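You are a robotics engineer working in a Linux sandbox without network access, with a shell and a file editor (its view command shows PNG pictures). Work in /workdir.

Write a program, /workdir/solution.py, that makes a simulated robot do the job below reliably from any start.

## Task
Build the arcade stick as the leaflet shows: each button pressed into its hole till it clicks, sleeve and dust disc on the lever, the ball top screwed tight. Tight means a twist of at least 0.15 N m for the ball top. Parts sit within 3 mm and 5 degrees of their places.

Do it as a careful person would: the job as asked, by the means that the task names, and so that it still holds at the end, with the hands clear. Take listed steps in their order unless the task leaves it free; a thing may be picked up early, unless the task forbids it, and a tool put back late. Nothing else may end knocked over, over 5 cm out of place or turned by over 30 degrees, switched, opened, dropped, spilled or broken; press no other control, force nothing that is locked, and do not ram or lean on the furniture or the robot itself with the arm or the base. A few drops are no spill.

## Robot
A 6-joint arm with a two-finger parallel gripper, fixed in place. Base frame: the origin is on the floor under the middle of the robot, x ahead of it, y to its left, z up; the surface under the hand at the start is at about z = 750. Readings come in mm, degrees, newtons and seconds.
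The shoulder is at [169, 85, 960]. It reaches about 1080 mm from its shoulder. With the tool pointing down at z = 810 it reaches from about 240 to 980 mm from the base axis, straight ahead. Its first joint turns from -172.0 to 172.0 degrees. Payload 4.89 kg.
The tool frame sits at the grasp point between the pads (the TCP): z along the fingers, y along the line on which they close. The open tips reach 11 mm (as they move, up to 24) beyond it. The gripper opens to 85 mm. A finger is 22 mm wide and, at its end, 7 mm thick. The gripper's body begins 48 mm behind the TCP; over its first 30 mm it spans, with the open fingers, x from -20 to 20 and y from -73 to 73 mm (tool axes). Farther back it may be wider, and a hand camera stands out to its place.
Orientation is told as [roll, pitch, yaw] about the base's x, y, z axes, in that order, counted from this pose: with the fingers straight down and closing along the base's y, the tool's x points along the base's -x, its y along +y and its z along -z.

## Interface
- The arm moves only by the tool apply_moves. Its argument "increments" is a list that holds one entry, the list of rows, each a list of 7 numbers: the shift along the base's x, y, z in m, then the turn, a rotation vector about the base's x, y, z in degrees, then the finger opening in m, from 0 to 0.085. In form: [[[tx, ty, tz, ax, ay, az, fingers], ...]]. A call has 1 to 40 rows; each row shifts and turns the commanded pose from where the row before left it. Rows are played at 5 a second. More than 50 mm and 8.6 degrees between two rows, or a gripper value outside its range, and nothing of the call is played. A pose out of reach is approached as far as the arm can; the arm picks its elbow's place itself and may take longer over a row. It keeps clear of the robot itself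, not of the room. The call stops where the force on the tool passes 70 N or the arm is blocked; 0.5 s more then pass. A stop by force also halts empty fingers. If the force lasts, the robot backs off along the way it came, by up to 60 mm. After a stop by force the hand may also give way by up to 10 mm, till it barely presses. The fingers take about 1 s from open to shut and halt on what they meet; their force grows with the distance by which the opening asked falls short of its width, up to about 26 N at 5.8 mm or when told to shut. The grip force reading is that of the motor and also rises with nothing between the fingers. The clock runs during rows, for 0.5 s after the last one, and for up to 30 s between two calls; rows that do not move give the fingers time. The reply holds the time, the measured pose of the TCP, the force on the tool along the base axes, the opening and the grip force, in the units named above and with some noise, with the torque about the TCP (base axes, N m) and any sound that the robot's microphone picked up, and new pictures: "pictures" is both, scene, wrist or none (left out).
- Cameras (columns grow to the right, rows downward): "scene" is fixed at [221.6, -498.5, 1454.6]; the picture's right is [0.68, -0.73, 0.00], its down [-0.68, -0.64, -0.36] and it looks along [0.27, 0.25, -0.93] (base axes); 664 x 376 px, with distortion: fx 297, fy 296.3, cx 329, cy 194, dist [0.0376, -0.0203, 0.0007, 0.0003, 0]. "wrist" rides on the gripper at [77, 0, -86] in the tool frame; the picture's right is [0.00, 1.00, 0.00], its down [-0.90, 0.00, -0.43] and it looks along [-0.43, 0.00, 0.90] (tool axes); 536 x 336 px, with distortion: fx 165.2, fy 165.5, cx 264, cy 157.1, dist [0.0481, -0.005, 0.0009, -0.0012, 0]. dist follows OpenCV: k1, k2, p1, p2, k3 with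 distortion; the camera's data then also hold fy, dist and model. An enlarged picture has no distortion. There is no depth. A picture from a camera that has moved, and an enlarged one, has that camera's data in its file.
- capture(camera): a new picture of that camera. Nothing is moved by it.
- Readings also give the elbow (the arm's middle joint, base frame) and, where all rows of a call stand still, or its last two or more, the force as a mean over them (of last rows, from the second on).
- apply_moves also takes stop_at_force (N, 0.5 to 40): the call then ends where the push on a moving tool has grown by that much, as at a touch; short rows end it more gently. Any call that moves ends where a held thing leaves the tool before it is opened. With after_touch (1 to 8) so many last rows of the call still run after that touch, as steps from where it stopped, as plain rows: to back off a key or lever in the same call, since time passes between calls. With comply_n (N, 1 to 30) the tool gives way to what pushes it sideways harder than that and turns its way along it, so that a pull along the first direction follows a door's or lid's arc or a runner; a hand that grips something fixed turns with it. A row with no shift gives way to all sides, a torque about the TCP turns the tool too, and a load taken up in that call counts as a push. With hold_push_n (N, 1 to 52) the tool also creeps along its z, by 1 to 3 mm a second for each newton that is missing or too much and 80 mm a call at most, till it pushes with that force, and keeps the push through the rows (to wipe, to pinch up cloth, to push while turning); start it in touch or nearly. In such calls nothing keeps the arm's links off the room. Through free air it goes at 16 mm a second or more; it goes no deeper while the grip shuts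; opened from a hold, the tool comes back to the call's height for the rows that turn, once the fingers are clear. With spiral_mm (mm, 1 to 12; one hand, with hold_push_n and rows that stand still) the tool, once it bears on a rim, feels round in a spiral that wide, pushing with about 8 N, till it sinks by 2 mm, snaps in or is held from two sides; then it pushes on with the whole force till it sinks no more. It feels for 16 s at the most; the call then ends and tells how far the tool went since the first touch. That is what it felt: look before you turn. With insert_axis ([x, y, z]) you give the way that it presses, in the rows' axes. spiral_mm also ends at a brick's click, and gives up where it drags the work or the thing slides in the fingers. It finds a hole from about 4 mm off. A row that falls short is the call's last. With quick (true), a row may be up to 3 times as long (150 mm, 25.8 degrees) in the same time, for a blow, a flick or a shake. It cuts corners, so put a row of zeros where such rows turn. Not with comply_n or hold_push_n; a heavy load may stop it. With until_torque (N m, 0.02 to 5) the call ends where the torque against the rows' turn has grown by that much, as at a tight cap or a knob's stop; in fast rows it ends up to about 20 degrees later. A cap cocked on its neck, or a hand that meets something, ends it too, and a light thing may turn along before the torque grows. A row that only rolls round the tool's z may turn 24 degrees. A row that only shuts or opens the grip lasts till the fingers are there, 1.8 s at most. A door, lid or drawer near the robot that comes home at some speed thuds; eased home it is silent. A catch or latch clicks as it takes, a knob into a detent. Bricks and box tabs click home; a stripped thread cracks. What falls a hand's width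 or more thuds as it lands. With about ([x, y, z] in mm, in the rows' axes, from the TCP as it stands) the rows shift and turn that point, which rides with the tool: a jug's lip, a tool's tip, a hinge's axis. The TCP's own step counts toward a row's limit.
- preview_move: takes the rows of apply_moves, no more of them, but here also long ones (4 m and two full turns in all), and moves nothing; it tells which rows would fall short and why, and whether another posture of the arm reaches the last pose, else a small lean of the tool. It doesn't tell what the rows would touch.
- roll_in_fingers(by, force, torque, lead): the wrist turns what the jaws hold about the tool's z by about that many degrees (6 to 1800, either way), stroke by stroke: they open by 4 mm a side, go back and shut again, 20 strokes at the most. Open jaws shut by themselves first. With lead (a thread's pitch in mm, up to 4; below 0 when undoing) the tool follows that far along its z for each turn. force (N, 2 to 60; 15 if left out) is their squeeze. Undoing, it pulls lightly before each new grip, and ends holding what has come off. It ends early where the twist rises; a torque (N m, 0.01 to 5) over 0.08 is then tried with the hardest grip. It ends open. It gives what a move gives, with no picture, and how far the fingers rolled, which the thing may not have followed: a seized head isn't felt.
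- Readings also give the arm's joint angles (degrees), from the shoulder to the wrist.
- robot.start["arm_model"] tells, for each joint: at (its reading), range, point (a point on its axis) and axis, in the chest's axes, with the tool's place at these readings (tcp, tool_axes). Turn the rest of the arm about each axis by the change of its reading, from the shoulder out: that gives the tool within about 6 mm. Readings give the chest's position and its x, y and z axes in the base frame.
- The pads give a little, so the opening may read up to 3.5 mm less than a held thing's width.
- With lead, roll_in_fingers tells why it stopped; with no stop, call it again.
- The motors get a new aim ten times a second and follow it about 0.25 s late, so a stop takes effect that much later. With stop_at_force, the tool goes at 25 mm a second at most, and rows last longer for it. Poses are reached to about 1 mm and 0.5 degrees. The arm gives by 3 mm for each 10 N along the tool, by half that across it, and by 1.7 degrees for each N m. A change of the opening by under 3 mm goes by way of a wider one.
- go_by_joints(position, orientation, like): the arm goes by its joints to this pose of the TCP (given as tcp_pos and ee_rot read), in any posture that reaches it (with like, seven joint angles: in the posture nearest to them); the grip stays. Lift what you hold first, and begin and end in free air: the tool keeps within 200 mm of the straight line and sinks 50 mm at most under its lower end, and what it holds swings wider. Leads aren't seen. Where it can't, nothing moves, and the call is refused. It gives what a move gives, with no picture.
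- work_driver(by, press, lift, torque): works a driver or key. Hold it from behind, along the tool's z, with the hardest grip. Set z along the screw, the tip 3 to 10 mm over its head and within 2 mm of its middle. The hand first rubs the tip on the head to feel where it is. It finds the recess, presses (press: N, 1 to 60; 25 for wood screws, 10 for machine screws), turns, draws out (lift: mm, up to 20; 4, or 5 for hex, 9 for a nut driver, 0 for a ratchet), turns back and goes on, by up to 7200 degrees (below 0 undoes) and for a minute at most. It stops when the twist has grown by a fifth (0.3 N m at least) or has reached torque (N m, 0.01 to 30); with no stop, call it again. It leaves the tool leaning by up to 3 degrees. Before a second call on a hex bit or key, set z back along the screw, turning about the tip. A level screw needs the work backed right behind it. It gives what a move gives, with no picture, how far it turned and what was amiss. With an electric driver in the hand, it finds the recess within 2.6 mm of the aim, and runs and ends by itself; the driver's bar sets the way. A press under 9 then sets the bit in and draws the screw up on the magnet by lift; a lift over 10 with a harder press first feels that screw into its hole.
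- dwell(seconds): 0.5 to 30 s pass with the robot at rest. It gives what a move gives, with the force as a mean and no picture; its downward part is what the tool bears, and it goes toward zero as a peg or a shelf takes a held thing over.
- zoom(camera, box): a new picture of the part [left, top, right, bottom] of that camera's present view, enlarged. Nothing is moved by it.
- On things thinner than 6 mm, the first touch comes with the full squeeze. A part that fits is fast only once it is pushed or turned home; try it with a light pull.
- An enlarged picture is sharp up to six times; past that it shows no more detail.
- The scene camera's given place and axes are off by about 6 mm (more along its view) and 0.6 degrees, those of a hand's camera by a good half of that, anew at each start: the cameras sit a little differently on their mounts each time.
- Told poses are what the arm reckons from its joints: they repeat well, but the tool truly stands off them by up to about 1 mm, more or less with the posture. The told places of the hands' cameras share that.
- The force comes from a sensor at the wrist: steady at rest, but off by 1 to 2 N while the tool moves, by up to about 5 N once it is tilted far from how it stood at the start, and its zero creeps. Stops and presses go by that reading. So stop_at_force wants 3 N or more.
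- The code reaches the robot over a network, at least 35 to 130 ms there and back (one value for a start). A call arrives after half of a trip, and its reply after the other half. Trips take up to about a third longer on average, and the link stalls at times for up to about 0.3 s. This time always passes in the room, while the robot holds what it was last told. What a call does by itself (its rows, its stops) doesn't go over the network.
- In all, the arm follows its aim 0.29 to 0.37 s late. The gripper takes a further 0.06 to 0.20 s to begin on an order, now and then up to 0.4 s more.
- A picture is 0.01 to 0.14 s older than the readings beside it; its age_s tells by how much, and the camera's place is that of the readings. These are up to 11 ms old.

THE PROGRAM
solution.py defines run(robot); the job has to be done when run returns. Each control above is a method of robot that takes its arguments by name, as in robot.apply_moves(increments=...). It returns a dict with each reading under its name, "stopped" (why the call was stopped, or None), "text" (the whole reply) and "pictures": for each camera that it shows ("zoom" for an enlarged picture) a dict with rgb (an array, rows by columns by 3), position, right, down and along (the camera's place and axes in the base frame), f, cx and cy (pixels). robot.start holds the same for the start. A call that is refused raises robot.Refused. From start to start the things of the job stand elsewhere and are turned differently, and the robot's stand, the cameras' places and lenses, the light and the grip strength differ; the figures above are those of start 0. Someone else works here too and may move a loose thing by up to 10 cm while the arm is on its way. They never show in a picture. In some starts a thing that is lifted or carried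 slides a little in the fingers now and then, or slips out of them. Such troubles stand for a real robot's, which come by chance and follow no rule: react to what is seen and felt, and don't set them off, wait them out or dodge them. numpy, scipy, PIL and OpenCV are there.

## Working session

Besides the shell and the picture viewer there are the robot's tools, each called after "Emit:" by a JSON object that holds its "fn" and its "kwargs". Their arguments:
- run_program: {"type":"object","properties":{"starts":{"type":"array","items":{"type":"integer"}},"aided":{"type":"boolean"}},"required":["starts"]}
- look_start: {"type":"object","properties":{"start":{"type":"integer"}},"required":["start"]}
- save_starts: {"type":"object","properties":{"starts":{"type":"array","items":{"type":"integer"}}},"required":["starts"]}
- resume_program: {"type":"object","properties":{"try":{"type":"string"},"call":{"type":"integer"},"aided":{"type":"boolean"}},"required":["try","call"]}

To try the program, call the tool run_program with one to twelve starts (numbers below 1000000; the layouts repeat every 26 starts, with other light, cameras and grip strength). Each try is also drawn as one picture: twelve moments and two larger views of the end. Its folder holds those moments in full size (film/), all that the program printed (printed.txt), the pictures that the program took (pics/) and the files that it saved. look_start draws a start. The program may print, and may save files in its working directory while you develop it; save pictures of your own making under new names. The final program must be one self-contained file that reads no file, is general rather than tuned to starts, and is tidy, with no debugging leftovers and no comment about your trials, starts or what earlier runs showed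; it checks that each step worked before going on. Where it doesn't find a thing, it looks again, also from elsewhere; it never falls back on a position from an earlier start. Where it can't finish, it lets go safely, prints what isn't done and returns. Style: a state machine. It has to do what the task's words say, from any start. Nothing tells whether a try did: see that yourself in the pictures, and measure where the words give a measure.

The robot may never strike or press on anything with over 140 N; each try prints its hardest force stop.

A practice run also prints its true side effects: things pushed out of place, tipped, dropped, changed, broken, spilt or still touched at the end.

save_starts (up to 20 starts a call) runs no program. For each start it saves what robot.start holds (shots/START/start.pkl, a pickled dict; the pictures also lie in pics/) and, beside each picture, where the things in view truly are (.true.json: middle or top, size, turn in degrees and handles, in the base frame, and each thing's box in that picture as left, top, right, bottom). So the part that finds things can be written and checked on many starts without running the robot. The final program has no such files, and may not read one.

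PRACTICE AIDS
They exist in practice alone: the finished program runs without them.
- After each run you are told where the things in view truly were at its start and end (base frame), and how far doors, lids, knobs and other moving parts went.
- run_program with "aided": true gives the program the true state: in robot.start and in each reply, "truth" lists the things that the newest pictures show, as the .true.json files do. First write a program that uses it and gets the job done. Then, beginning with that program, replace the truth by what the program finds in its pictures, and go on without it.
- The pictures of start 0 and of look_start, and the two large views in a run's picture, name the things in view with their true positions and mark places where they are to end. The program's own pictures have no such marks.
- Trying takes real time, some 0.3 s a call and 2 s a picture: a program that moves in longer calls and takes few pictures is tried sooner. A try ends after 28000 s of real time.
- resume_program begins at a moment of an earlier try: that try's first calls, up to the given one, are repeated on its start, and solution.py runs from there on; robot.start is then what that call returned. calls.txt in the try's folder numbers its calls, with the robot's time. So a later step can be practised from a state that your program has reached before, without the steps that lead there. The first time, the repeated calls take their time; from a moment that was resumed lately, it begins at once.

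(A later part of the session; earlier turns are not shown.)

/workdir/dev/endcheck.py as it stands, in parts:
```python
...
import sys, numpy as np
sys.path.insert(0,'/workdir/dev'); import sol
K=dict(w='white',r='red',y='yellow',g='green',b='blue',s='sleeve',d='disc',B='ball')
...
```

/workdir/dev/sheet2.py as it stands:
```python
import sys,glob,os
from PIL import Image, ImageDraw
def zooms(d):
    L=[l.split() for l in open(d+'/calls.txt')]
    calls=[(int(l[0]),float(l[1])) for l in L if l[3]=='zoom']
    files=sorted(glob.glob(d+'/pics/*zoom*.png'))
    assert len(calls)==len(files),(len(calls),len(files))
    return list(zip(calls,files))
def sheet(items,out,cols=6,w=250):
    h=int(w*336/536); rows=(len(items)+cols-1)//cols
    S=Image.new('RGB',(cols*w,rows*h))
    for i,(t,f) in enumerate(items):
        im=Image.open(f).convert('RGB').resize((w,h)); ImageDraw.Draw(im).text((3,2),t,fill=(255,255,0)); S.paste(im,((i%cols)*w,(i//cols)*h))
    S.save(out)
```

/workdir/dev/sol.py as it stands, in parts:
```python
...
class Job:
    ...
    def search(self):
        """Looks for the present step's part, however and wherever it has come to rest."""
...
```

View /tmp/ends.png

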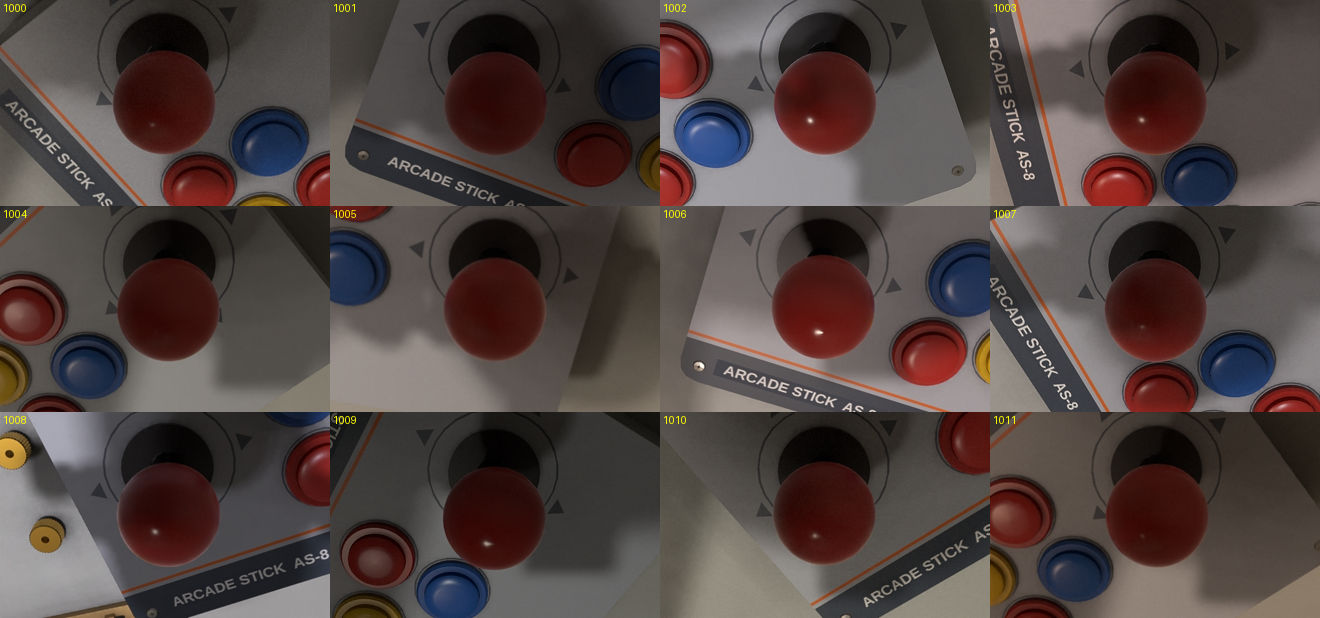

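View /tmp/ev.png

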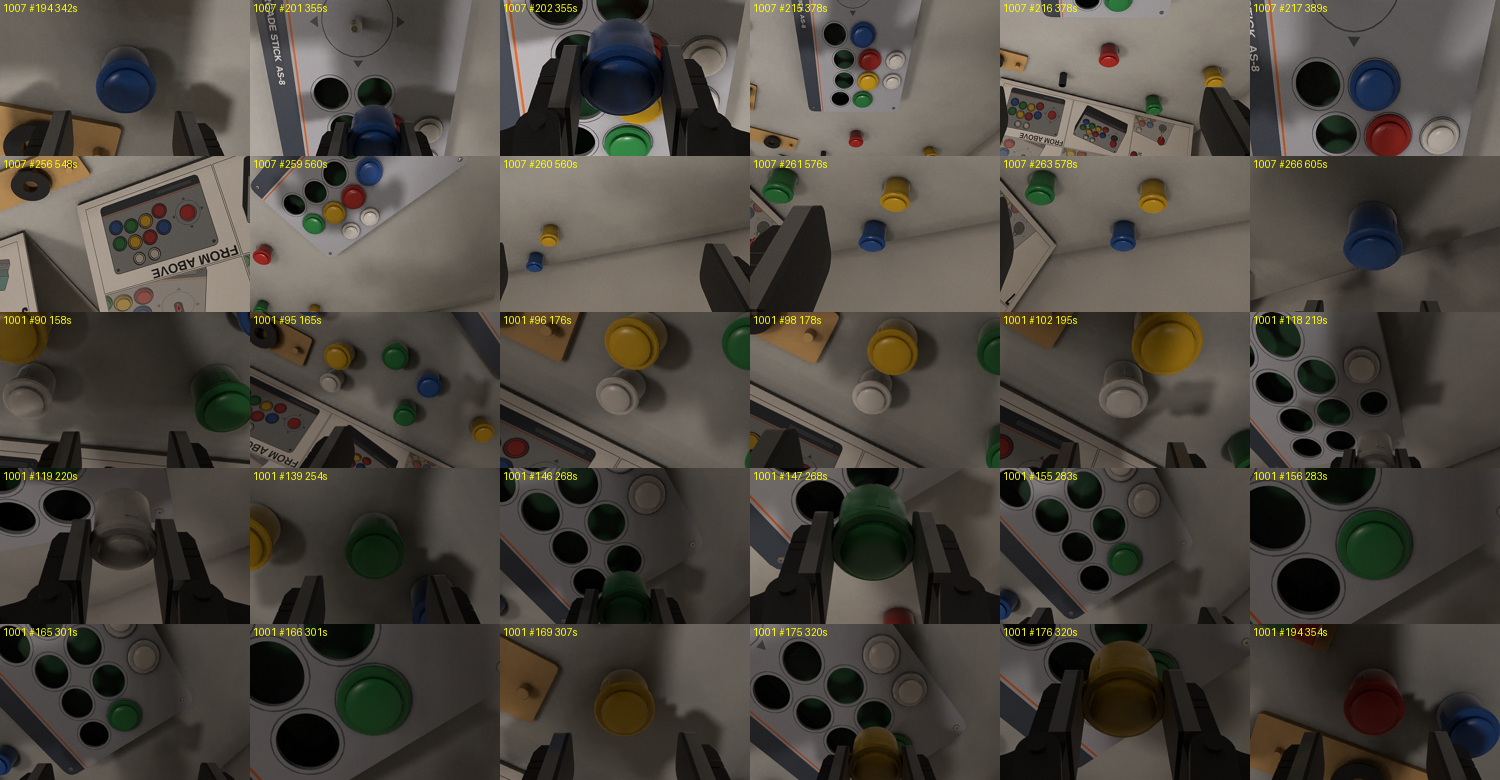

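```bash
cd /workdir && sed -n 146,167p runs/032_start1001/calls.txt | tr '\n' ';'; echo; sed -n 175,193p runs/032_start1001/calls.txt | tr '\n' ';'; echo; cat dev/x_resume.py; echo ------; cat dev/trace.py; cp solution.py bak/final_032.py
```

```text
146 267.5 s zoom;147 267.6 s zoom;148 270.9 s apply_moves;149 273.9 s apply_moves;150 274.9 s apply_moves;151 278.2 s apply_moves;152 279.1 s apply_moves;153 280.8 s apply_moves;154 282.5 s apply_moves;155 282.6 s zoom;156 282.7 s zoom;157 285.7 s apply_moves;158 290.0 s apply_moves;159 290.9 s apply_moves;160 293.5 s apply_moves;161 294.4 s apply_moves;162 297.1 s apply_moves;163 299.0 s apply_moves;164 300.5 s apply_moves;165 300.6 s zoom;166 300.8 s zoom;167 304.1 s apply_moves;
175 320.2 s zoom;176 320.3 s zoom;177 323.5 s apply_moves;178 324.8 s apply_moves;179 326.0 s apply_moves;180 327.4 s apply_moves;181 328.7 s apply_moves;182 329.9 s apply_moves;183 331.2 s apply_moves;184 332.6 s apply_moves;185 333.9 s apply_moves;186 336.9 s apply_moves;187 338.3 s apply_moves;188 339.6 s apply_moves;189 340.9 s apply_moves;190 345.2 s apply_moves;191 347.1 s apply_moves;192 350.5 s apply_moves;193 353.7 s apply_moves;

# ======== experiment: go on from a logged state
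def run(robot):
    RUN,N,STATE='@RUN@',@N@,'@STATE@'
    L=_pickle.load(open(f'/workdir/runs/{RUN}/log.pkl','rb')); l=[x for x in L if x['n']<=N][-1]
    now=robot.start; robot.start=_pickle.load(open(f"/workdir/shots/{RUN.split('start')[1]}/start.pkl",'rb')); r=_Proxy(robot)
    j=Job(r); a=j.arm; b=j.bench; a.note(now); a.opening=min(a.width,85)
    j.eye.mount_error=l['e']; j.calibrated=True; b.case=l['case']; b.done=l['done']; b.parts=[Part(*q) for q in l['parts']]
    first=[x for x in L if x['state']=='approach'][0]; b.area=[q[1] for q in first['parts']]; b.holder=[q[1] for q in first['parts'] if q[0]=='disc'][0]
    fc=j.find_case
    def once():
        j.find_case=fc; return State[STATE]
    j.find_case=once; _JOB[0]=j
    try: j.run()
    finally:
        _pickle.dump(_LOG,open('log.pkl','wb')); print('END done',b.done,'calls',_N[0],'pics',len(_LOG),'t',a.reply['time']); print(' '*4000)
------


# ======== development tracing (not part of the final program)
import pickle as _pickle
np.set_printoptions(precision=1, suppress=True, linewidth=220)
_LOG=[]; _N=[0]; _JOB=[None]; _ST=['']
_DROP=@DROP@   # chance of a deliberate drop per step: buttons, lever parts
def _short(x):
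    if isinstance(x,Part): return f"{x.kind}{x.middle.round(1)}t{x.tilt:.0f}b{bearing(x.axis):.0f}s{x.share:.2f}"
    if isinstance(x,Grasp): return f"grasp(c{x.cost:.1f} {_short(x.axes)} {x.point} w{x.width:.0f}{' ROUGH'*x.rough})"
    if isinstance(x,(list,tuple)): return '['+', '.join(_short(y) for y in x)+']'
    if isinstance(x,float): return f"{x:.2f}"
    if isinstance(x,np.ndarray) and x.shape==(3,3):
        t,y=tilt_and_yaw(x); return f"yaw{y:.0f}lean{upright_lean(UP@x):.0f}"
    return str(x)
class _Proxy:
    def __init__(s,r):
        s._r=r; s.start=r.start; s.Refused=r.Refused
        s.rng=np.random.default_rng(int(r.start['pictures']['wrist']['rgb'].sum())); s.plan={}
    def _drop(s,k):
        j=_JOB[0]
        if not(j and j.hold and _ST[0]=='align' and j.arm.clamped and j.arm.position[2]>j.bench.carry_height-3): return
        d=j.bench.done
        if d not in s.plan:
            far=np.linalg.norm((j.arm.position-j.seat)[:2])
            s.plan[d]=s.rng.uniform(0,far) if s.rng.random()<(1 if d<2 and _DROP[0] else _DROP[d>9]) else None
        if s.plan[d] is None: return
        rows=k['increments'][0]
        for i,row in enumerate(rows):
            s.plan[d]-=1000*np.hypot(row[0],row[1])
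            if s.plan[d]<0:
                s.plan[d]=None
                k['increments']=[[r[:6]+[(j.arm.width+25)/1000] if n>=i-1 else r for n,r in enumerate(rows[:i+3])]+[[0]*6+[(j.arm.width+25)/1000]]*3+[[0]*7]*7]
                print('   FORCED DROP left the tool'); return
    def __getattr__(s,n):
        f=getattr(s._r,n)
        def g(**k):
            if n=='apply_moves' and max(_DROP): s._drop(k)
            try: r=f(**k)
            except s.Refused as e: print('   REFUSED',n,e); raise
            _N[0]+=1
            h=[l[7:] for l in r['text'].splitlines() if l.startswith('heard')]
            if 'out of reach' in r['text']: print('   SHORT',[l[45:150] for l in r['text'].splitlines() if 'out of reach' in l])
            if 'spiral_mm' in k: print('   SPIRAL',[l[-30:] for l in r['text'].splitlines() if 'first touch' in l])
            if r.get('stopped') or h or n=='roll_in_fingers' or 'spiral_mm' in k:
                why=str(r.get('stopped')).replace('stopped in ','').replace('the force on the tool changed by as much as was asked','TOUCH').split('; the commanded')[0]
                print(f"   #{_N[0]} {n[:4]} p={np.array(r['tcp_pos'])} w={r['grip_width']} F={np.array(r['contact_force'])} {why[:(200 if n!='apply_moves' else 50)]} {h or ''}")
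            if n=='zoom':
                j=_JOB[0]; a=j.arm; p=dict(r['pictures']['zoom']); p['rgb']=cv2.imencode('.png',p['rgb'])[1]
                _LOG.append(dict(n=_N[0],pic=p,p=a.position.copy(),R=a.axes.copy(),w=a.width,state=_ST[0],done=j.bench.done,case=j.bench.case,hold=j.hold and (j.hold.point.copy(),j.hold.axis.copy()),e=j.eye.mount_error,bal=j.eye.balance,truth=r.get('truth'),parts=[(q.kind,q.middle.copy(),q.axis.copy()) for q in j.bench.parts]))
            return r
        return g
_look=Eye.look
def _look2(self,target,height):
    v=_look(self,target,height); _LOG[-1].update(blur=v.blur,target=np.array(target),height=height); return v
Eye.look=_look2
def _wrap_state(name):
    f=getattr(Job,name)
    def g(self):
        _JOB[0]=self; _ST[0]=name; b=self.bench
        print(f"[{b.done}] {name} #{_N[0]} t={self.arm.reply['time']:.0f} pic={len(_LOG)}")
        r=f(self)
        if name=='survey': print('   ',' '.join(f"{p.kind}{p.share:.2f}" for p in b.parts))
        if name=='find_case': print('   ',b.case)
        if name=='calibrate': print('   ',self.eye.mount_error,b.case)
        if name=='approach' and r is State.GRASP: print('   ',_short(self.plan))
        if name in('grasp','align') and self.hold: print('    hold',self.hold.point,f'up-lean {upright_lean(self.hold.axis):.0f}',self.hold.lean,'w',self.arm.width,_short(self.setting) if name=='align' else '')
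        if name=='set_down': print('    at',self.arm.position,_short(self.arm.axes))
        return r
    setattr(Job,name,g)
for _s in State:
    if hasattr(Job,_s.name.lower()): _wrap_state(_s.name.lower())
def _wrap_fn(name,states,fmt):
    f=globals()[name]
    def g(*a,**k):
        r=f(*a,**k)
        if _ST[0] in states: print('     ',name,fmt(a,r))
        return r
    globals()[name]=g
def _wrap_m(name,fmt):
    f=getattr(Job,name)
    def g(*a):
        r=f(*a); print('     ',name,fmt(a,r)); return r
    setattr(Job,name,g)
_wrap_m('measure',lambda a,r:_short(r))
def _fp(a,r):
    _LOG[-1].setdefault('found',[]).append((r.kind,r.middle,r.axis,r.share,len(a[0])))
    return f"pic{len(_LOG)-1} x{len(a[0])} {_short(a[1])} -> {_short(r)}"
_wrap_fn('find_pose',('search',),_fp)
_wrap_fn('fit_case',('align','find_case','check','inspect'),lambda a,r:f"d={r[0]-a[1]} share={r[2]:.2f}")
_wrap_fn('search_case',('find_case','calibrate'),lambda a,r:_short(r))
_wrap_fn('find_held',('align',),lambda a,r:f"d={(r.middle-a[1].middle)@a[2]} turn={swing(a[1].axis,r.axis)@a[2][:,1]:.1f} share={r.share:.2f}")
_wrap_fn('fit_outline',('check',),lambda a,r:f"d={r.middle-a[1].middle} share={r.share:.2f}")
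_run=run
def run(robot):
    try: _run(_Proxy(robot))
    finally:
        _pickle.dump(_LOG,open('log.pkl','wb'))
        print('END done',_JOB[0].bench.done,'calls',_N[0],'pics',len(_LOG),'t',_JOB[0].arm.reply['time'])
        print(' '*4000)
```

```bash
cd /workdir && cat > solution.py <<'E'
def run(robot):
    s = robot.start
    print(s["time"], s["tcp_pos"], s["grip_width"], s["contact_force"], s["stopped"], [l for l in s["text"].splitlines() if l.startswith("heard")])
E
```

```text
(no output)
```

Emit:
{"fn": "resume_program", "kwargs": {"try": "032_start1001", "call": 149}}

```text
start 1001: the program ran to its end; ended at 274 s after 0 calls; force stops 0; side effects: as button3 is still touched; picture: runs/033_start1001/film.png
truly, at the start (base frame, mm): arcade stick case middle [500.0, 620.0, 792.0], turned 70.0 degrees; lever sleeve middle [419.0, 422.0, 762.0], turned -114.0 degrees; dust disc middle [722.0, 411.0, 764.0], turned -90.0 degrees; blue arcade button middle [652.0, 452.0, 766.0], turned -86.0 degrees; yellow arcade button middle [695.0, 734.0, 766.0], turned 101.0 degrees; green arcade button middle [659.0, 569.0, 766.0], turned 21.0 degrees; red arcade button middle [659.0, 395.0, 766.0], turned 58.0 degrees; yellow arcade button middle [696.0, 507.0, 766.0], turned 79.0 degrees; green arcade button middle [729.0, 621.0, 766.0], turned -170.0 degrees; blue arcade button middle [671.0, 626.0, 766.0], turned 168.0 degrees; small white button middle [729.0, 564.0, 764.0], turned -160.0 degrees; small white button middle [536.0, 379.0, 764.0], turned -97.0 degrees; ball top middle [730.0, 309.0, 767.0], turned 3.0 degrees; thumb nut middle [475.0, 329.0, 756.0], turned -90.0 degrees; thumb nut middle [475.0, 279.0, 756.0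], turned -90.0 degrees; thumb nut middle [525.0, 329.0, 756.0], turned -90.0 degrees
truly, at the end (base frame, mm): arcade stick case middle [500.0, 620.0, 792.0], turned 70.0 degrees; lever sleeve middle [419.0, 422.0, 762.0], turned -114.0 degrees; blue arcade button middle [652.0, 452.0, 766.0], turned -86.0 degrees; green arcade button middle [517.0, 711.0, 792.0], turned 17.0 degrees; yellow arcade button middle [696.0, 507.0, 766.0], turned 79.0 degrees; green arcade button middle [729.0, 621.0, 766.0], turned -170.0 degrees; blue arcade button middle [671.0, 626.0, 766.0], turned 168.0 degrees; small white button middle [462.0, 692.0, 793.0], turned -142.0 degrees; small white button middle [450.0, 659.0, 793.0], turned -95.0 degrees; ball top middle [730.0, 309.0, 767.0], turned 3.0 degrees; arcade stick leaflet middle [883.0, 593.0, 883.0], turned -92.0 degrees; lever parts holder middle [722.0, 400.0, 757.0], turned -90.0 degrees; thumb nut middle [475.0, 329.0, 756.0], turned -90.0 degrees
273.9 [516.5, 712.2, 831.9] 0.0 [-0.8, 1.2, 2.9] stopped in row 12: the force on the tool changed by as much as was asked; the commanded pose now lies on the row's line, as far along as the tool got ['heard: snap']
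```

Emit:
{"fn": "resume_program", "kwargs": {"try": "032_start1001", "call": 158}}

```text
start 1001: the program ran to its end; ended at 292 s after 0 calls; force stops 0; side effects: none; picture: runs/034_start1001/film.png
truly, at the start (base frame, mm): arcade stick case middle [500.0, 620.0, 792.0], turned 70.0 degrees; lever sleeve middle [419.0, 422.0, 762.0], turned -114.0 degrees; dust disc middle [722.0, 411.0, 764.0], turned -90.0 degrees; blue arcade button middle [652.0, 452.0, 766.0], turned -86.0 degrees; yellow arcade button middle [695.0, 734.0, 766.0], turned 101.0 degrees; green arcade button middle [659.0, 569.0, 766.0], turned 21.0 degrees; red arcade button middle [659.0, 395.0, 766.0], turned 58.0 degrees; yellow arcade button middle [696.0, 507.0, 766.0], turned 79.0 degrees; green arcade button middle [729.0, 621.0, 766.0], turned -170.0 degrees; blue arcade button middle [671.0, 626.0, 766.0], turned 168.0 degrees; small white button middle [729.0, 564.0, 764.0], turned -160.0 degrees; small white button middle [536.0, 379.0, 764.0], turned -97.0 degrees; ball top middle [730.0, 309.0, 767.0], turned 3.0 degrees; thumb nut middle [475.0, 329.0, 756.0], turned -90.0 degrees; thumb nut middle [475.0, 279.0, 756.0], turned -90.0 degrees; thumb nut middle [525.0, 329.0, 756.0], turned -90.0 degrees
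truly, at the end (base frame, mm): arcade stick case middle [500.0, 620.0, 792.0], turned 70.0 degrees; lever sleeve middle [419.0, 422.0, 762.0], turned -114.0 degrees; blue arcade button middle [652.0, 452.0, 766.0], turned -86.0 degrees; green arcade button middle [499.0, 677.0, 810.0], turned -164.0 degrees; yellow arcade button middle [696.0, 507.0, 766.0], turned 79.0 degrees; green arcade button middle [729.0, 621.0, 766.0], turned -170.0 degrees; blue arcade button middle [671.0, 626.0, 766.0], turned 168.0 degrees; small white button middle [462.0, 692.0, 793.0], turned -142.0 degrees; small white button middle [450.0, 659.0, 793.0], turned -95.0 degrees; ball top middle [730.0, 309.0, 767.0], turned 3.0 degrees; arcade stick leaflet middle [883.0, 593.0, 883.0], turned -92.0 degrees; lever parts holder middle [722.0, 400.0, 757.0], turned -90.0 degrees; thumb nut middle [475.0, 329.0, 756.0], turned -90.0 degrees
292.1 [517.1, 710.7, 838.9] 0.0 [0.2, -0.5, 0.9] None []
```

```bash
cd /workdir && cp bak/final_032.py solution.py && cmp solution.py dev/sol.py && echo restored
cat > dev/look_final.py <<'E'
import sys,glob,re; sys.path.insert(0,'/workdir/dev')
from sheet2 import *
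import numpy as np
def pattern(d):
    L=[l.split() for l in open(d+'/calls.txt')]
    return ''.join(dict(zoom='z',capture='C',apply_moves='.',roll_in_fingers='R').get(l[3],'?') for l in L)
def short(s): return re.sub(r'\.+',lambda m:str(len(m.group())),s)
def pairs(d):
    """groups of zooms (runs of z), as lists of indices into zooms(d)"""
    s=pattern(d); out=[]; n=0
    for m in re.finditer('z+',s):
        out.append(list(range(n,n+len(m.group())))); n+=len(m.group())
    return out
E
python3 - <<'E'
import sys,glob; sys.path.insert(0,'/workdir/dev')
from look_final import *
it=[]
for d in sorted(glob.glob('/workdir/runs/032_*')):
    z=zooms(d); g=[p for p in pairs(d) if len(p)==2]
    # pairs from the end: ball check, ball align, disc check, disc align, sleeve check
    it.append((d[-4:]+' sleeve',z[g[-5][1]][1])); it.append((d[-4:]+' disc',z[g[-3][1]][1]))
for s,n in (('1003',3),('1006',4),('1008',8)):
    d='/workdir/runs/032_start'+s; z=zooms(d); p=pattern(d); m=re.search(r'z\.\.zz\.z\.{3,4}z',p); i=p[:m.start()].count('z')
    it+=[(s+' #%d'%z[k][0][0],z[k][1]) for k in (i,i+1,i+4)]
d='/workdir/runs/032_start1011'; z=zooms(d); p=pattern(d); m=re.search(r'z\.{6}zz\.zz',p); i=p[:m.start()].count('z')
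it+=[('1011 #%d'%z[k][0][0],z[k][1]) for k in (i,i+2,i+4)]
sheet(it,'/tmp/ev.png',6,240)
E
```

```text
restored
```

View /tmp/ev.png

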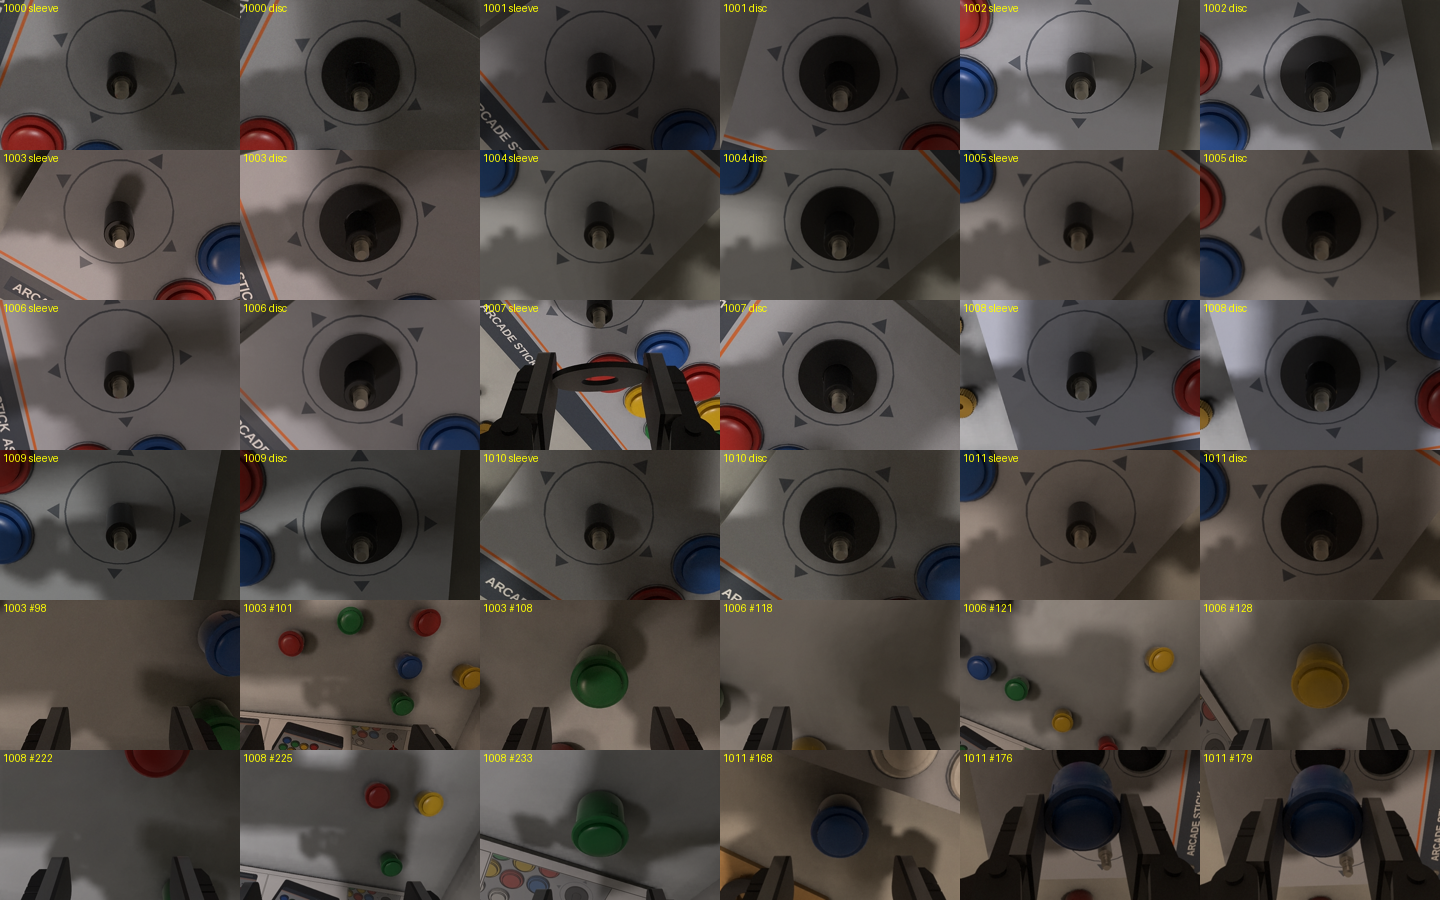

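Emit:
{"fn": "run_program", "kwargs": {"starts": [1012,1013,1014,1015,1016,1017,1018], "aided": false}}

```text
start 1012: the program ran to its end; ended at 780 s after 376 calls; force stops 0; side effects: none; picture: runs/035_start1012/film.png
truly, at the start (base frame, mm): arcade stick case middle [304.0, -502.0, 792.0], turned -38.0 degrees; lever sleeve middle [317.0, -798.0, 762.0], turned -13.0 degrees; dust disc middle [211.0, -822.0, 764.0], turned 180.0 degrees; blue arcade button middle [266.0, -759.0, 766.0], turned -165.0 degrees; red arcade button middle [429.0, -740.0, 766.0], turned 102.0 degrees; yellow arcade button middle [440.0, -807.0, 766.0], turned -141.0 degrees; green arcade button middle [539.0, -609.0, 766.0], turned 75.0 degrees; red arcade button middle [235.0, -689.0, 766.0], turned -53.0 degrees; yellow arcade button middle [608.0, -732.0, 766.0], turned 98.0 degrees; green arcade button middle [526.0, -739.0, 766.0], turned 13.0 degrees; blue arcade button middle [369.0, -771.0, 766.0], turned -14.0 degrees; small white button middle [401.0, -690.0, 764.0], turned 170.0 degrees; small white button middle [374.0, -827.0, 764.0], turned -170.0 degrees; ball top middle [154.0, -822.0, 772.0], turned 180.0 degrees; thumb nut middle [129.0, -575.0, 756.0], turned 180.0 degrees; thumb nut middle [79.0, -575.0, 756.0], turned 180.0 degrees
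truly, at the end (base frame, mm): arcade stick case middle [304.0, -502.0, 792.0], turned -38.0 degrees; dust disc middle [241.0, -458.0, 801.0], turned 180.0 degrees; blue arcade button middle [362.0, -576.0, 792.0], turned 175.0 degrees; red arcade button middle [333.0, -497.0, 792.0], turned 107.0 degrees; yellow arcade button middle [361.0, -519.0, 792.0], turned -149.0 degrees; green arcade button middle [338.0, -549.0, 792.0], turned 73.0 degrees; red arcade button middle [274.0, -514.0, 792.0], turned -134.0 degrees; yellow arcade button middle [310.0, -527.0, 792.0], turned 26.0 degrees; green arcade button middle [385.0, -547.0, 792.0], turned 13.0 degrees; blue arcade button middle [297.0, -484.0, 792.0], turned 29.0 degrees; small white button middle [356.0, -467.0, 793.0], turned 174.0 degrees; small white button middle [385.0, -489.0, 793.0], turned -163.0 degrees; ball top middle [241.0, -458.0, 842.0], turned 154.0 degrees; thumb nut middle [129.0, -575.0, 756.0], turned 180.0 degrees; thumb nut middle [129.0, -625.0, 756.0], turned 180.0 degrees; thumb nut middle [79.0, -575.0, 756.0], turned 180.0 degrees

start 1013: the program ran to its end; ended at 851 s after 414 calls; force stops 0; side effects: none; picture: runs/035_start1013/film.png
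truly, at the start (base frame, mm): arcade stick case middle [588.0, 418.0, 792.0], turned -88.0 degrees; lever sleeve middle [745.0, 502.0, 762.0], turned 77.0 degrees; dust disc middle [773.0, 314.0, 764.0], turned -87.0 degrees; blue arcade button middle [710.0, 376.0, 766.0], turned -97.0 degrees; red arcade button middle [684.0, 598.0, 766.0], turned -79.0 degrees; yellow arcade button middle [774.0, 573.0, 766.0], turned 158.0 degrees; green arcade button middle [710.0, 450.0, 766.0], turned 33.0 degrees; red arcade button middle [770.0, 427.0, 766.0], turned 113.0 degrees; yellow arcade button middle [710.0, 322.0, 766.0], turned 171.0 degrees; green arcade button middle [506.0, 592.0, 766.0], turned -44.0 degrees; blue arcade button middle [609.0, 644.0, 766.0], turned 136.0 degrees; small white button middle [579.0, 713.0, 764.0], turned -159.0 degrees; small white button middle [748.0, 696.0, 764.0], turned -133.0 degrees; ball top middle [764.0, 219.0, 767.0], turned 175.0 degrees
truly, at the end (base frame, mm): arcade stick case middle [588.0, 418.0, 792.0], turned -87.0 degrees; dust disc middle [580.0, 494.0, 801.0], turned -86.0 degrees; blue arcade button middle [569.0, 325.0, 792.0], turned -94.0 degrees; red arcade button middle [610.0, 399.0, 792.0], turned -76.0 degrees; yellow arcade button middle [572.0, 397.0, 792.0], turned -147.0 degrees; green arcade button middle [607.0, 327.0, 792.0], turned 33.0 degrees; red arcade button middle [559.0, 433.0, 792.0], turned 73.0 degrees; yellow arcade button middle [612.0, 363.0, 792.0], turned -150.0 degrees; green arcade button middle [574.0, 361.0, 792.0], turned -93.0 degrees; blue arcade button middle [597.0, 435.0, 792.0], turned -176.0 degrees; small white button middle [648.0, 401.0, 793.0], turned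 168.0 degrees; small white button middle [650.0, 365.0, 793.0], turned -132.0 degrees; ball top middle [580.0, 494.0, 842.0], turned 142.0 degrees; round cell middle [646.0, 221.0, 764.0], turned -90.0 degrees; thumb nut middle [575.0, 229.0, 756.0], turned -90.0 degrees; lever parts holder middle [774.0, 303.0, 757.0], turned -87.0 degrees

start 1014: the program ran to its end; ended at 751 s after 357 calls; force stops 0; side effects: none; picture: runs/035_start1014/film.png
truly, at the start (base frame, mm): arcade stick case middle [525.0, -362.0, 792.0], turned -135.0 degrees; lever sleeve middle [635.0, -190.0, 762.0], turned -47.0 degrees; dust disc middle [585.0, -584.0, 764.0], turned -133.0 degrees; blue arcade button middle [578.0, -493.0, 766.0], turned -132.0 degrees; red arcade button middle [733.0, -212.0, 766.0], turned -69.0 degrees; yellow arcade button middle [820.0, -287.0, 766.0], turned 83.0 degrees; green arcade button middle [769.0, -384.0, 766.0], turned 109.0 degrees; red arcade button middle [532.0, -540.0, 766.0], turned 19.0 degrees; yellow arcade button middle [615.0, -458.0, 766.0], turned 50.0 degrees; green arcade button middle [729.0, -476.0, 766.0], turned -42.0 degrees; blue arcade button middle [714.0, -347.0, 766.0], turned 13.0 degrees; small white button middle [664.0, -393.0, 764.0], turned 78.0 degrees; small white button middle [669.0, -542.0, 764.0], turned -159.0 degrees; ball top middle [547.0, -626.0, 772.0], turned -133.0 degrees; thumb nut middle [356.0, -528.0, 756.0], turned -135.0 degrees; thumb nut middle [321.0, -492.0, 756.0], turned -135.0 degrees
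truly, at the end (base frame, mm): arcade stick case middle [524.0, -362.0, 792.0], turned -135.0 degrees; dust disc middle [575.0, -305.0, 801.0], turned -135.0 degrees; blue arcade button middle [543.0, -358.0, 792.0], turned -171.0 degrees; red arcade button middle [516.0, -331.0, 792.0], turned 164.0 degrees; yellow arcade button middle [499.0, -365.0, 792.0], turned 79.0 degrees; green arcade button middle [470.0, -438.0, 792.0], turned 110.0 degrees; red arcade button middle [526.0, -392.0, 792.0], turned 21.0 degrees; yellow arcade button middle [500.0, -417.0, 792.0], turned 136.0 degrees; green arcade button middle [474.0, -390.0, 792.0], turned -100.0 degrees; blue arcade button middle [443.0, -411.0, 792.0], turned 10.0 degrees; small white button middle [553.0, -418.0, 793.0], turned 77.0 degrees; small white button middle [527.0, -444.0, 793.0], turned 139.0 degrees; ball top middle [575.0, -305.0, 842.0], turned -150.0 degrees; round cell middle [436.0, -548.0, 764.0], turned -135.0 degrees; thumb nut middle [392.0, -492.0, 756.0], turned -135.0 degrees; round cell middle [463.0, -575.0, 764.0], turned 45.0 degrees

start 1015: the program ran to its end; ended at 932 s after 432 calls; force stops 0; side effects: none; picture: runs/035_start1015/film.png
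truly, at the start (base frame, mm): arcade stick case middle [335.0, -473.0, 792.0], turned -87.0 degrees; lever sleeve middle [343.0, -726.0, 762.0], turned -114.0 degrees; dust disc middle [261.0, -772.0, 764.0], turned 180.0 degrees; blue arcade button middle [315.0, -650.0, 766.0], turned -174.0 degrees; red arcade button middle [675.0, -722.0, 766.0], turned -60.0 degrees; yellow arcade button middle [546.0, -774.0, 766.0], turned 13.0 degrees; green arcade button middle [483.0, -687.0, 766.0], turned 131.0 degrees; red arcade button middle [274.0, -706.0, 766.0], turned 13.0 degrees; yellow arcade button middle [397.0, -655.0, 766.0], turned 2.0 degrees; green arcade button middle [441.0, -775.0, 766.0], turned 22.0 degrees; blue arcade button middle [606.0, -663.0, 766.0], turned 71.0 degrees; small white button middle [474.0, -499.0, 764.0], turned -76.0 degrees; small white button middle [399.0, -718.0, 764.0], turned 52.0 degrees; ball top middle [151.0, -755.0, 766.0], turned 47.0 degrees
truly, at the end (base frame, mm): arcade stick case middle [335.0, -473.0, 792.0], turned -87.0 degrees; dust disc middle [326.0, -397.0, 801.0], turned -180.0 degrees; blue arcade button middle [344.0, -456.0, 792.0], turned -172.0 degrees; red arcade button middle [306.0, -458.0, 792.0], turned -73.0 degrees; yellow arcade button middle [320.0, -494.0, 792.0], turned -49.0 degrees; green arcade button middle [355.0, -564.0, 792.0], turned 134.0 degrees; red arcade button middle [358.0, -491.0, 792.0], turned 11.0 degrees; yellow arcade button middle [360.0, -527.0, 792.0], turned -59.0 degrees; green arcade button middle [322.0, -529.0, 792.0], turned 62.0 degrees; blue arcade button middle [317.0, -566.0, 792.0], turned 112.0 degrees; small white button middle [396.0,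 -489.0, 793.0], turned -77.0 degrees; small white button middle [398.0, -525.0, 793.0], turned 52.0 degrees; ball top middle [327.0, -397.0, 842.0], turned 52.0 degrees; thumb nut middle [179.0, -525.0, 756.0], turned 180.0 degrees; thumb nut middle [179.0, -575.0, 756.0], turned 180.0 degrees; round cell middle [171.0, -646.0, 764.0], turned -180.0 degrees

start 1016: the program ran to its end; ended at 1040 s after 479 calls; force stops 0; side effects: none; picture: runs/035_start1016/film.png
truly, at the start (base frame, mm): arcade stick case middle [341.0, 454.0, 792.0], turned 136.0 degrees; lever sleeve middle [730.0, 548.0, 762.0], turned -75.0 degrees; dust disc middle [645.0, 601.0, 764.0], turned -51.0 degrees; blue arcade button middle [486.0, 505.0, 766.0], turned -57.0 degrees; red arcade button middle [506.0, 758.0, 766.0], turned 123.0 degrees; yellow arcade button middle [271.0, 754.0, 766.0], turned -17.0 degrees; green arcade button middle [414.0, 776.0, 766.0], turned -41.0 degrees; red arcade button middle [536.0, 449.0, 766.0], turned 146.0 degrees; yellow arcade button middle [275.0, 678.0, 766.0], turned -129.0 degrees; green arcade button middle [551.0, 700.0, 766.0], turned -109.0 degrees; blue arcade button middle [404.0, 583.0, 766.0], turned 12.0 degrees; small white button middle [365.0, 670.0, 764.0], turned -4.0 degrees; small white button middle [335.0, 731.0, 764.0], turned 40.0 degrees; ball top middle [520.0, 602.0, 767.0], turned -138.0 degrees
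truly, at the end (base frame, mm): arcade stick case middle [341.0, 454.0, 792.0], turned 136.0 degrees; dust disc middle [399.0, 404.0, 801.0], turned -41.0 degrees; blue arcade button middle [291.0, 534.0, 792.0], turned -55.0 degrees; red arcade button middle [372.0, 463.0, 792.0], turned -48.0 degrees; yellow arcade button middle [338.0, 479.0, 792.0], turned -56.0 degrees; green arcade button middle [312.0, 504.0, 792.0], turned -55.0 degrees; red arcade button middle [312.0, 452.0, 792.0], turned 142.0 degrees; yellow arcade button middle [286.0, 477.0, 792.0], turned -98.0 degrees; green arcade button middle [265.0, 507.0, 792.0], turned -110.0 degrees; blue arcade button middle [346.0, 435.0, 792.0], turned -39.0 degrees; small white button middle [259.0, 449.0, 793.0], turned 55.0 degrees; small white button middle [285.0, 424.0, 793.0], turned 38.0 degrees; ball top middle [399.0, 404.0, 842.0], turned -158.0 degrees; thumb nut middle [528.0, 356.0, 756.0], turned -45.0 degrees; thumb nut middle [563.0, 392.0, 756.0], turned -45.0 degrees; round cell middle [619.0, 436.0, 764.0], turned -45.0 degrees

start 1017: the program ran to its end; ended at 762 s after 371 calls; force stops 0; side effects: none; picture: runs/035_start1017/film.png
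truly, at the start (base frame, mm): arcade stick case middle [502.0, 512.0, 792.0], turned -94.0 degrees; lever sleeve middle [456.0, 729.0, 762.0], turned -119.0 degrees; dust disc middle [722.0, 436.0, 764.0], turned -92.0 degrees; blue arcade button middle [659.0, 453.0, 766.0], turned -90.0 degrees; red arcade button middle [734.0, 622.0, 766.0], turned -77.0 degrees; yellow arcade button middle [692.0, 703.0, 766.0], turned 27.0 degrees; green arcade button middle [661.0, 568.0, 766.0], turned 124.0 degrees; red arcade button middle [659.0, 395.0, 766.0], turned 58.0 degrees; yellow arcade button middle [629.0, 506.0, 766.0], turned 99.0 degrees; green arcade button middle [592.0, 690.0, 766.0], turned -11.0 degrees; small white button middle [507.0, 787.0, 764.0], turned 63.0 degrees; small white button middle [629.0, 633.0, 764.0], turned -65.0 degrees; ball top middle [735.0, 375.0, 772.0], turned -65.0 degrees
truly, at the end (base frame, mm): arcade stick case middle [502.0, 512.0, 792.0], turned -94.0 degrees; lever sleeve middle [504.0, 588.0, 812.0], turned -143.0 degrees; dust disc middle [504.0, 588.0, 801.0], turned -91.0 degrees; blue arcade button middle [513.0, 527.0, 792.0], turned -29.0 degrees; red arcade button middle [476.0, 530.0, 792.0], turned 23.0 degrees; yellow arcade button middle [485.0, 494.0, 792.0], turned 26.0 degrees; green arcade button middle [482.0, 458.0, 792.0], turned 127.0 degrees; red arcade button middle [523.0, 491.0, 792.0], turned 78.0 degrees; yellow arcade button middle [520.0, 455.0, 792.0], turned 107.0 degrees; green arcade button middle [510.0, 419.0, 792.0], turned -9.0 degrees; blue arcade button middle [472.0, 422.0, 792.0], turned -81.0 degrees; small white button middle [558.0, 452.0, 793.0], turned 41.0 degrees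; small white button middle [561.0, 488.0, 793.0], turned -68.0 degrees; ball top middle [504.0, 588.0, 842.0], turned -63.0 degrees; thumb nut middle [525.0, 329.0, 756.0], turned -90.0 degrees; thumb nut middle [475.0, 329.0, 756.0], turned -90.0 degrees

start 1018: the program ran to its end; ended at 736 s after 339 calls; force stops 0; side effects: none; picture: runs/035_start1018/film.png
truly, at the start (base frame, mm): arcade stick case middle [563.0, 378.0, 792.0], turned -9.0 degrees; lever sleeve middle [715.0, 538.0, 762.0], turned -3.0 degrees; dust disc middle [822.0, 261.0, 764.0], turned -90.0 degrees; blue arcade button middle [752.0, 308.0, 766.0], turned -85.0 degrees; red arcade button middle [825.0, 613.0, 766.0], turned 46.0 degrees; yellow arcade button middle [819.0, 514.0, 766.0], turned 123.0 degrees; green arcade button middle [752.0, 403.0, 766.0], turned 170.0 degrees; red arcade button middle [747.0, 247.0, 766.0], turned 56.0 degrees; yellow arcade button middle [684.0, 634.0, 766.0], turned -152.0 degrees; green arcade button middle [831.0, 425.0, 766.0], turned -101.0 degrees; blue arcade button middle [735.0, 472.0, 766.0], turned 169.0 degrees; small white button middle [574.0, 513.0, 764.0], turned -7.0 degrees; small white button middle [810.0, 361.0, 764.0], turned -143.0 degrees; ball top middle [822.0, 204.0, 772.0], turned -90.0 degrees
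truly, at the end (base frame, mm): arcade stick case middle [563.0, 378.0, 792.0], turned -9.0 degrees; dust disc middle [487.0, 386.0, 801.0], turned -77.0 degrees; blue arcade button middle [650.0, 340.0, 792.0], turned -34.0 degrees; red arcade button middle [542.0, 353.0, 792.0], turned 44.0 degrees; yellow arcade button middle [621.0, 391.0, 792.0], turned 122.0 degrees; green arcade button middle [656.0, 378.0, 792.0], turned 171.0 degrees; red arcade button middle [586.0, 396.0, 792.0], turned 78.0 degrees; yellow arcade button middle [580.0, 359.0, 792.0], turned 54.0 degrees; green arcade button middle [615.0, 353.0, 792.0], turned -71.0 degrees; blue arcade button middle [548.0, 390.0, 792.0], turned 168.0 degrees; small white button middle [628.0, 428.0, 793.0], turned -28.0 degrees; small white button middle [592.0, 434.0, 793.0], turned -141.0 degrees; ball top middle [487.0, 386.0, 842.0], turned -99.0 degrees; thumb nut middle [575.0, 179.0, 756.0], turned -90.0 degrees; thumb nut middle [625.0, 179.0, 756.0], turned -90.0 degrees; round cell middle [696.0, 171.0, 764.0], turned -90.0 degrees
```

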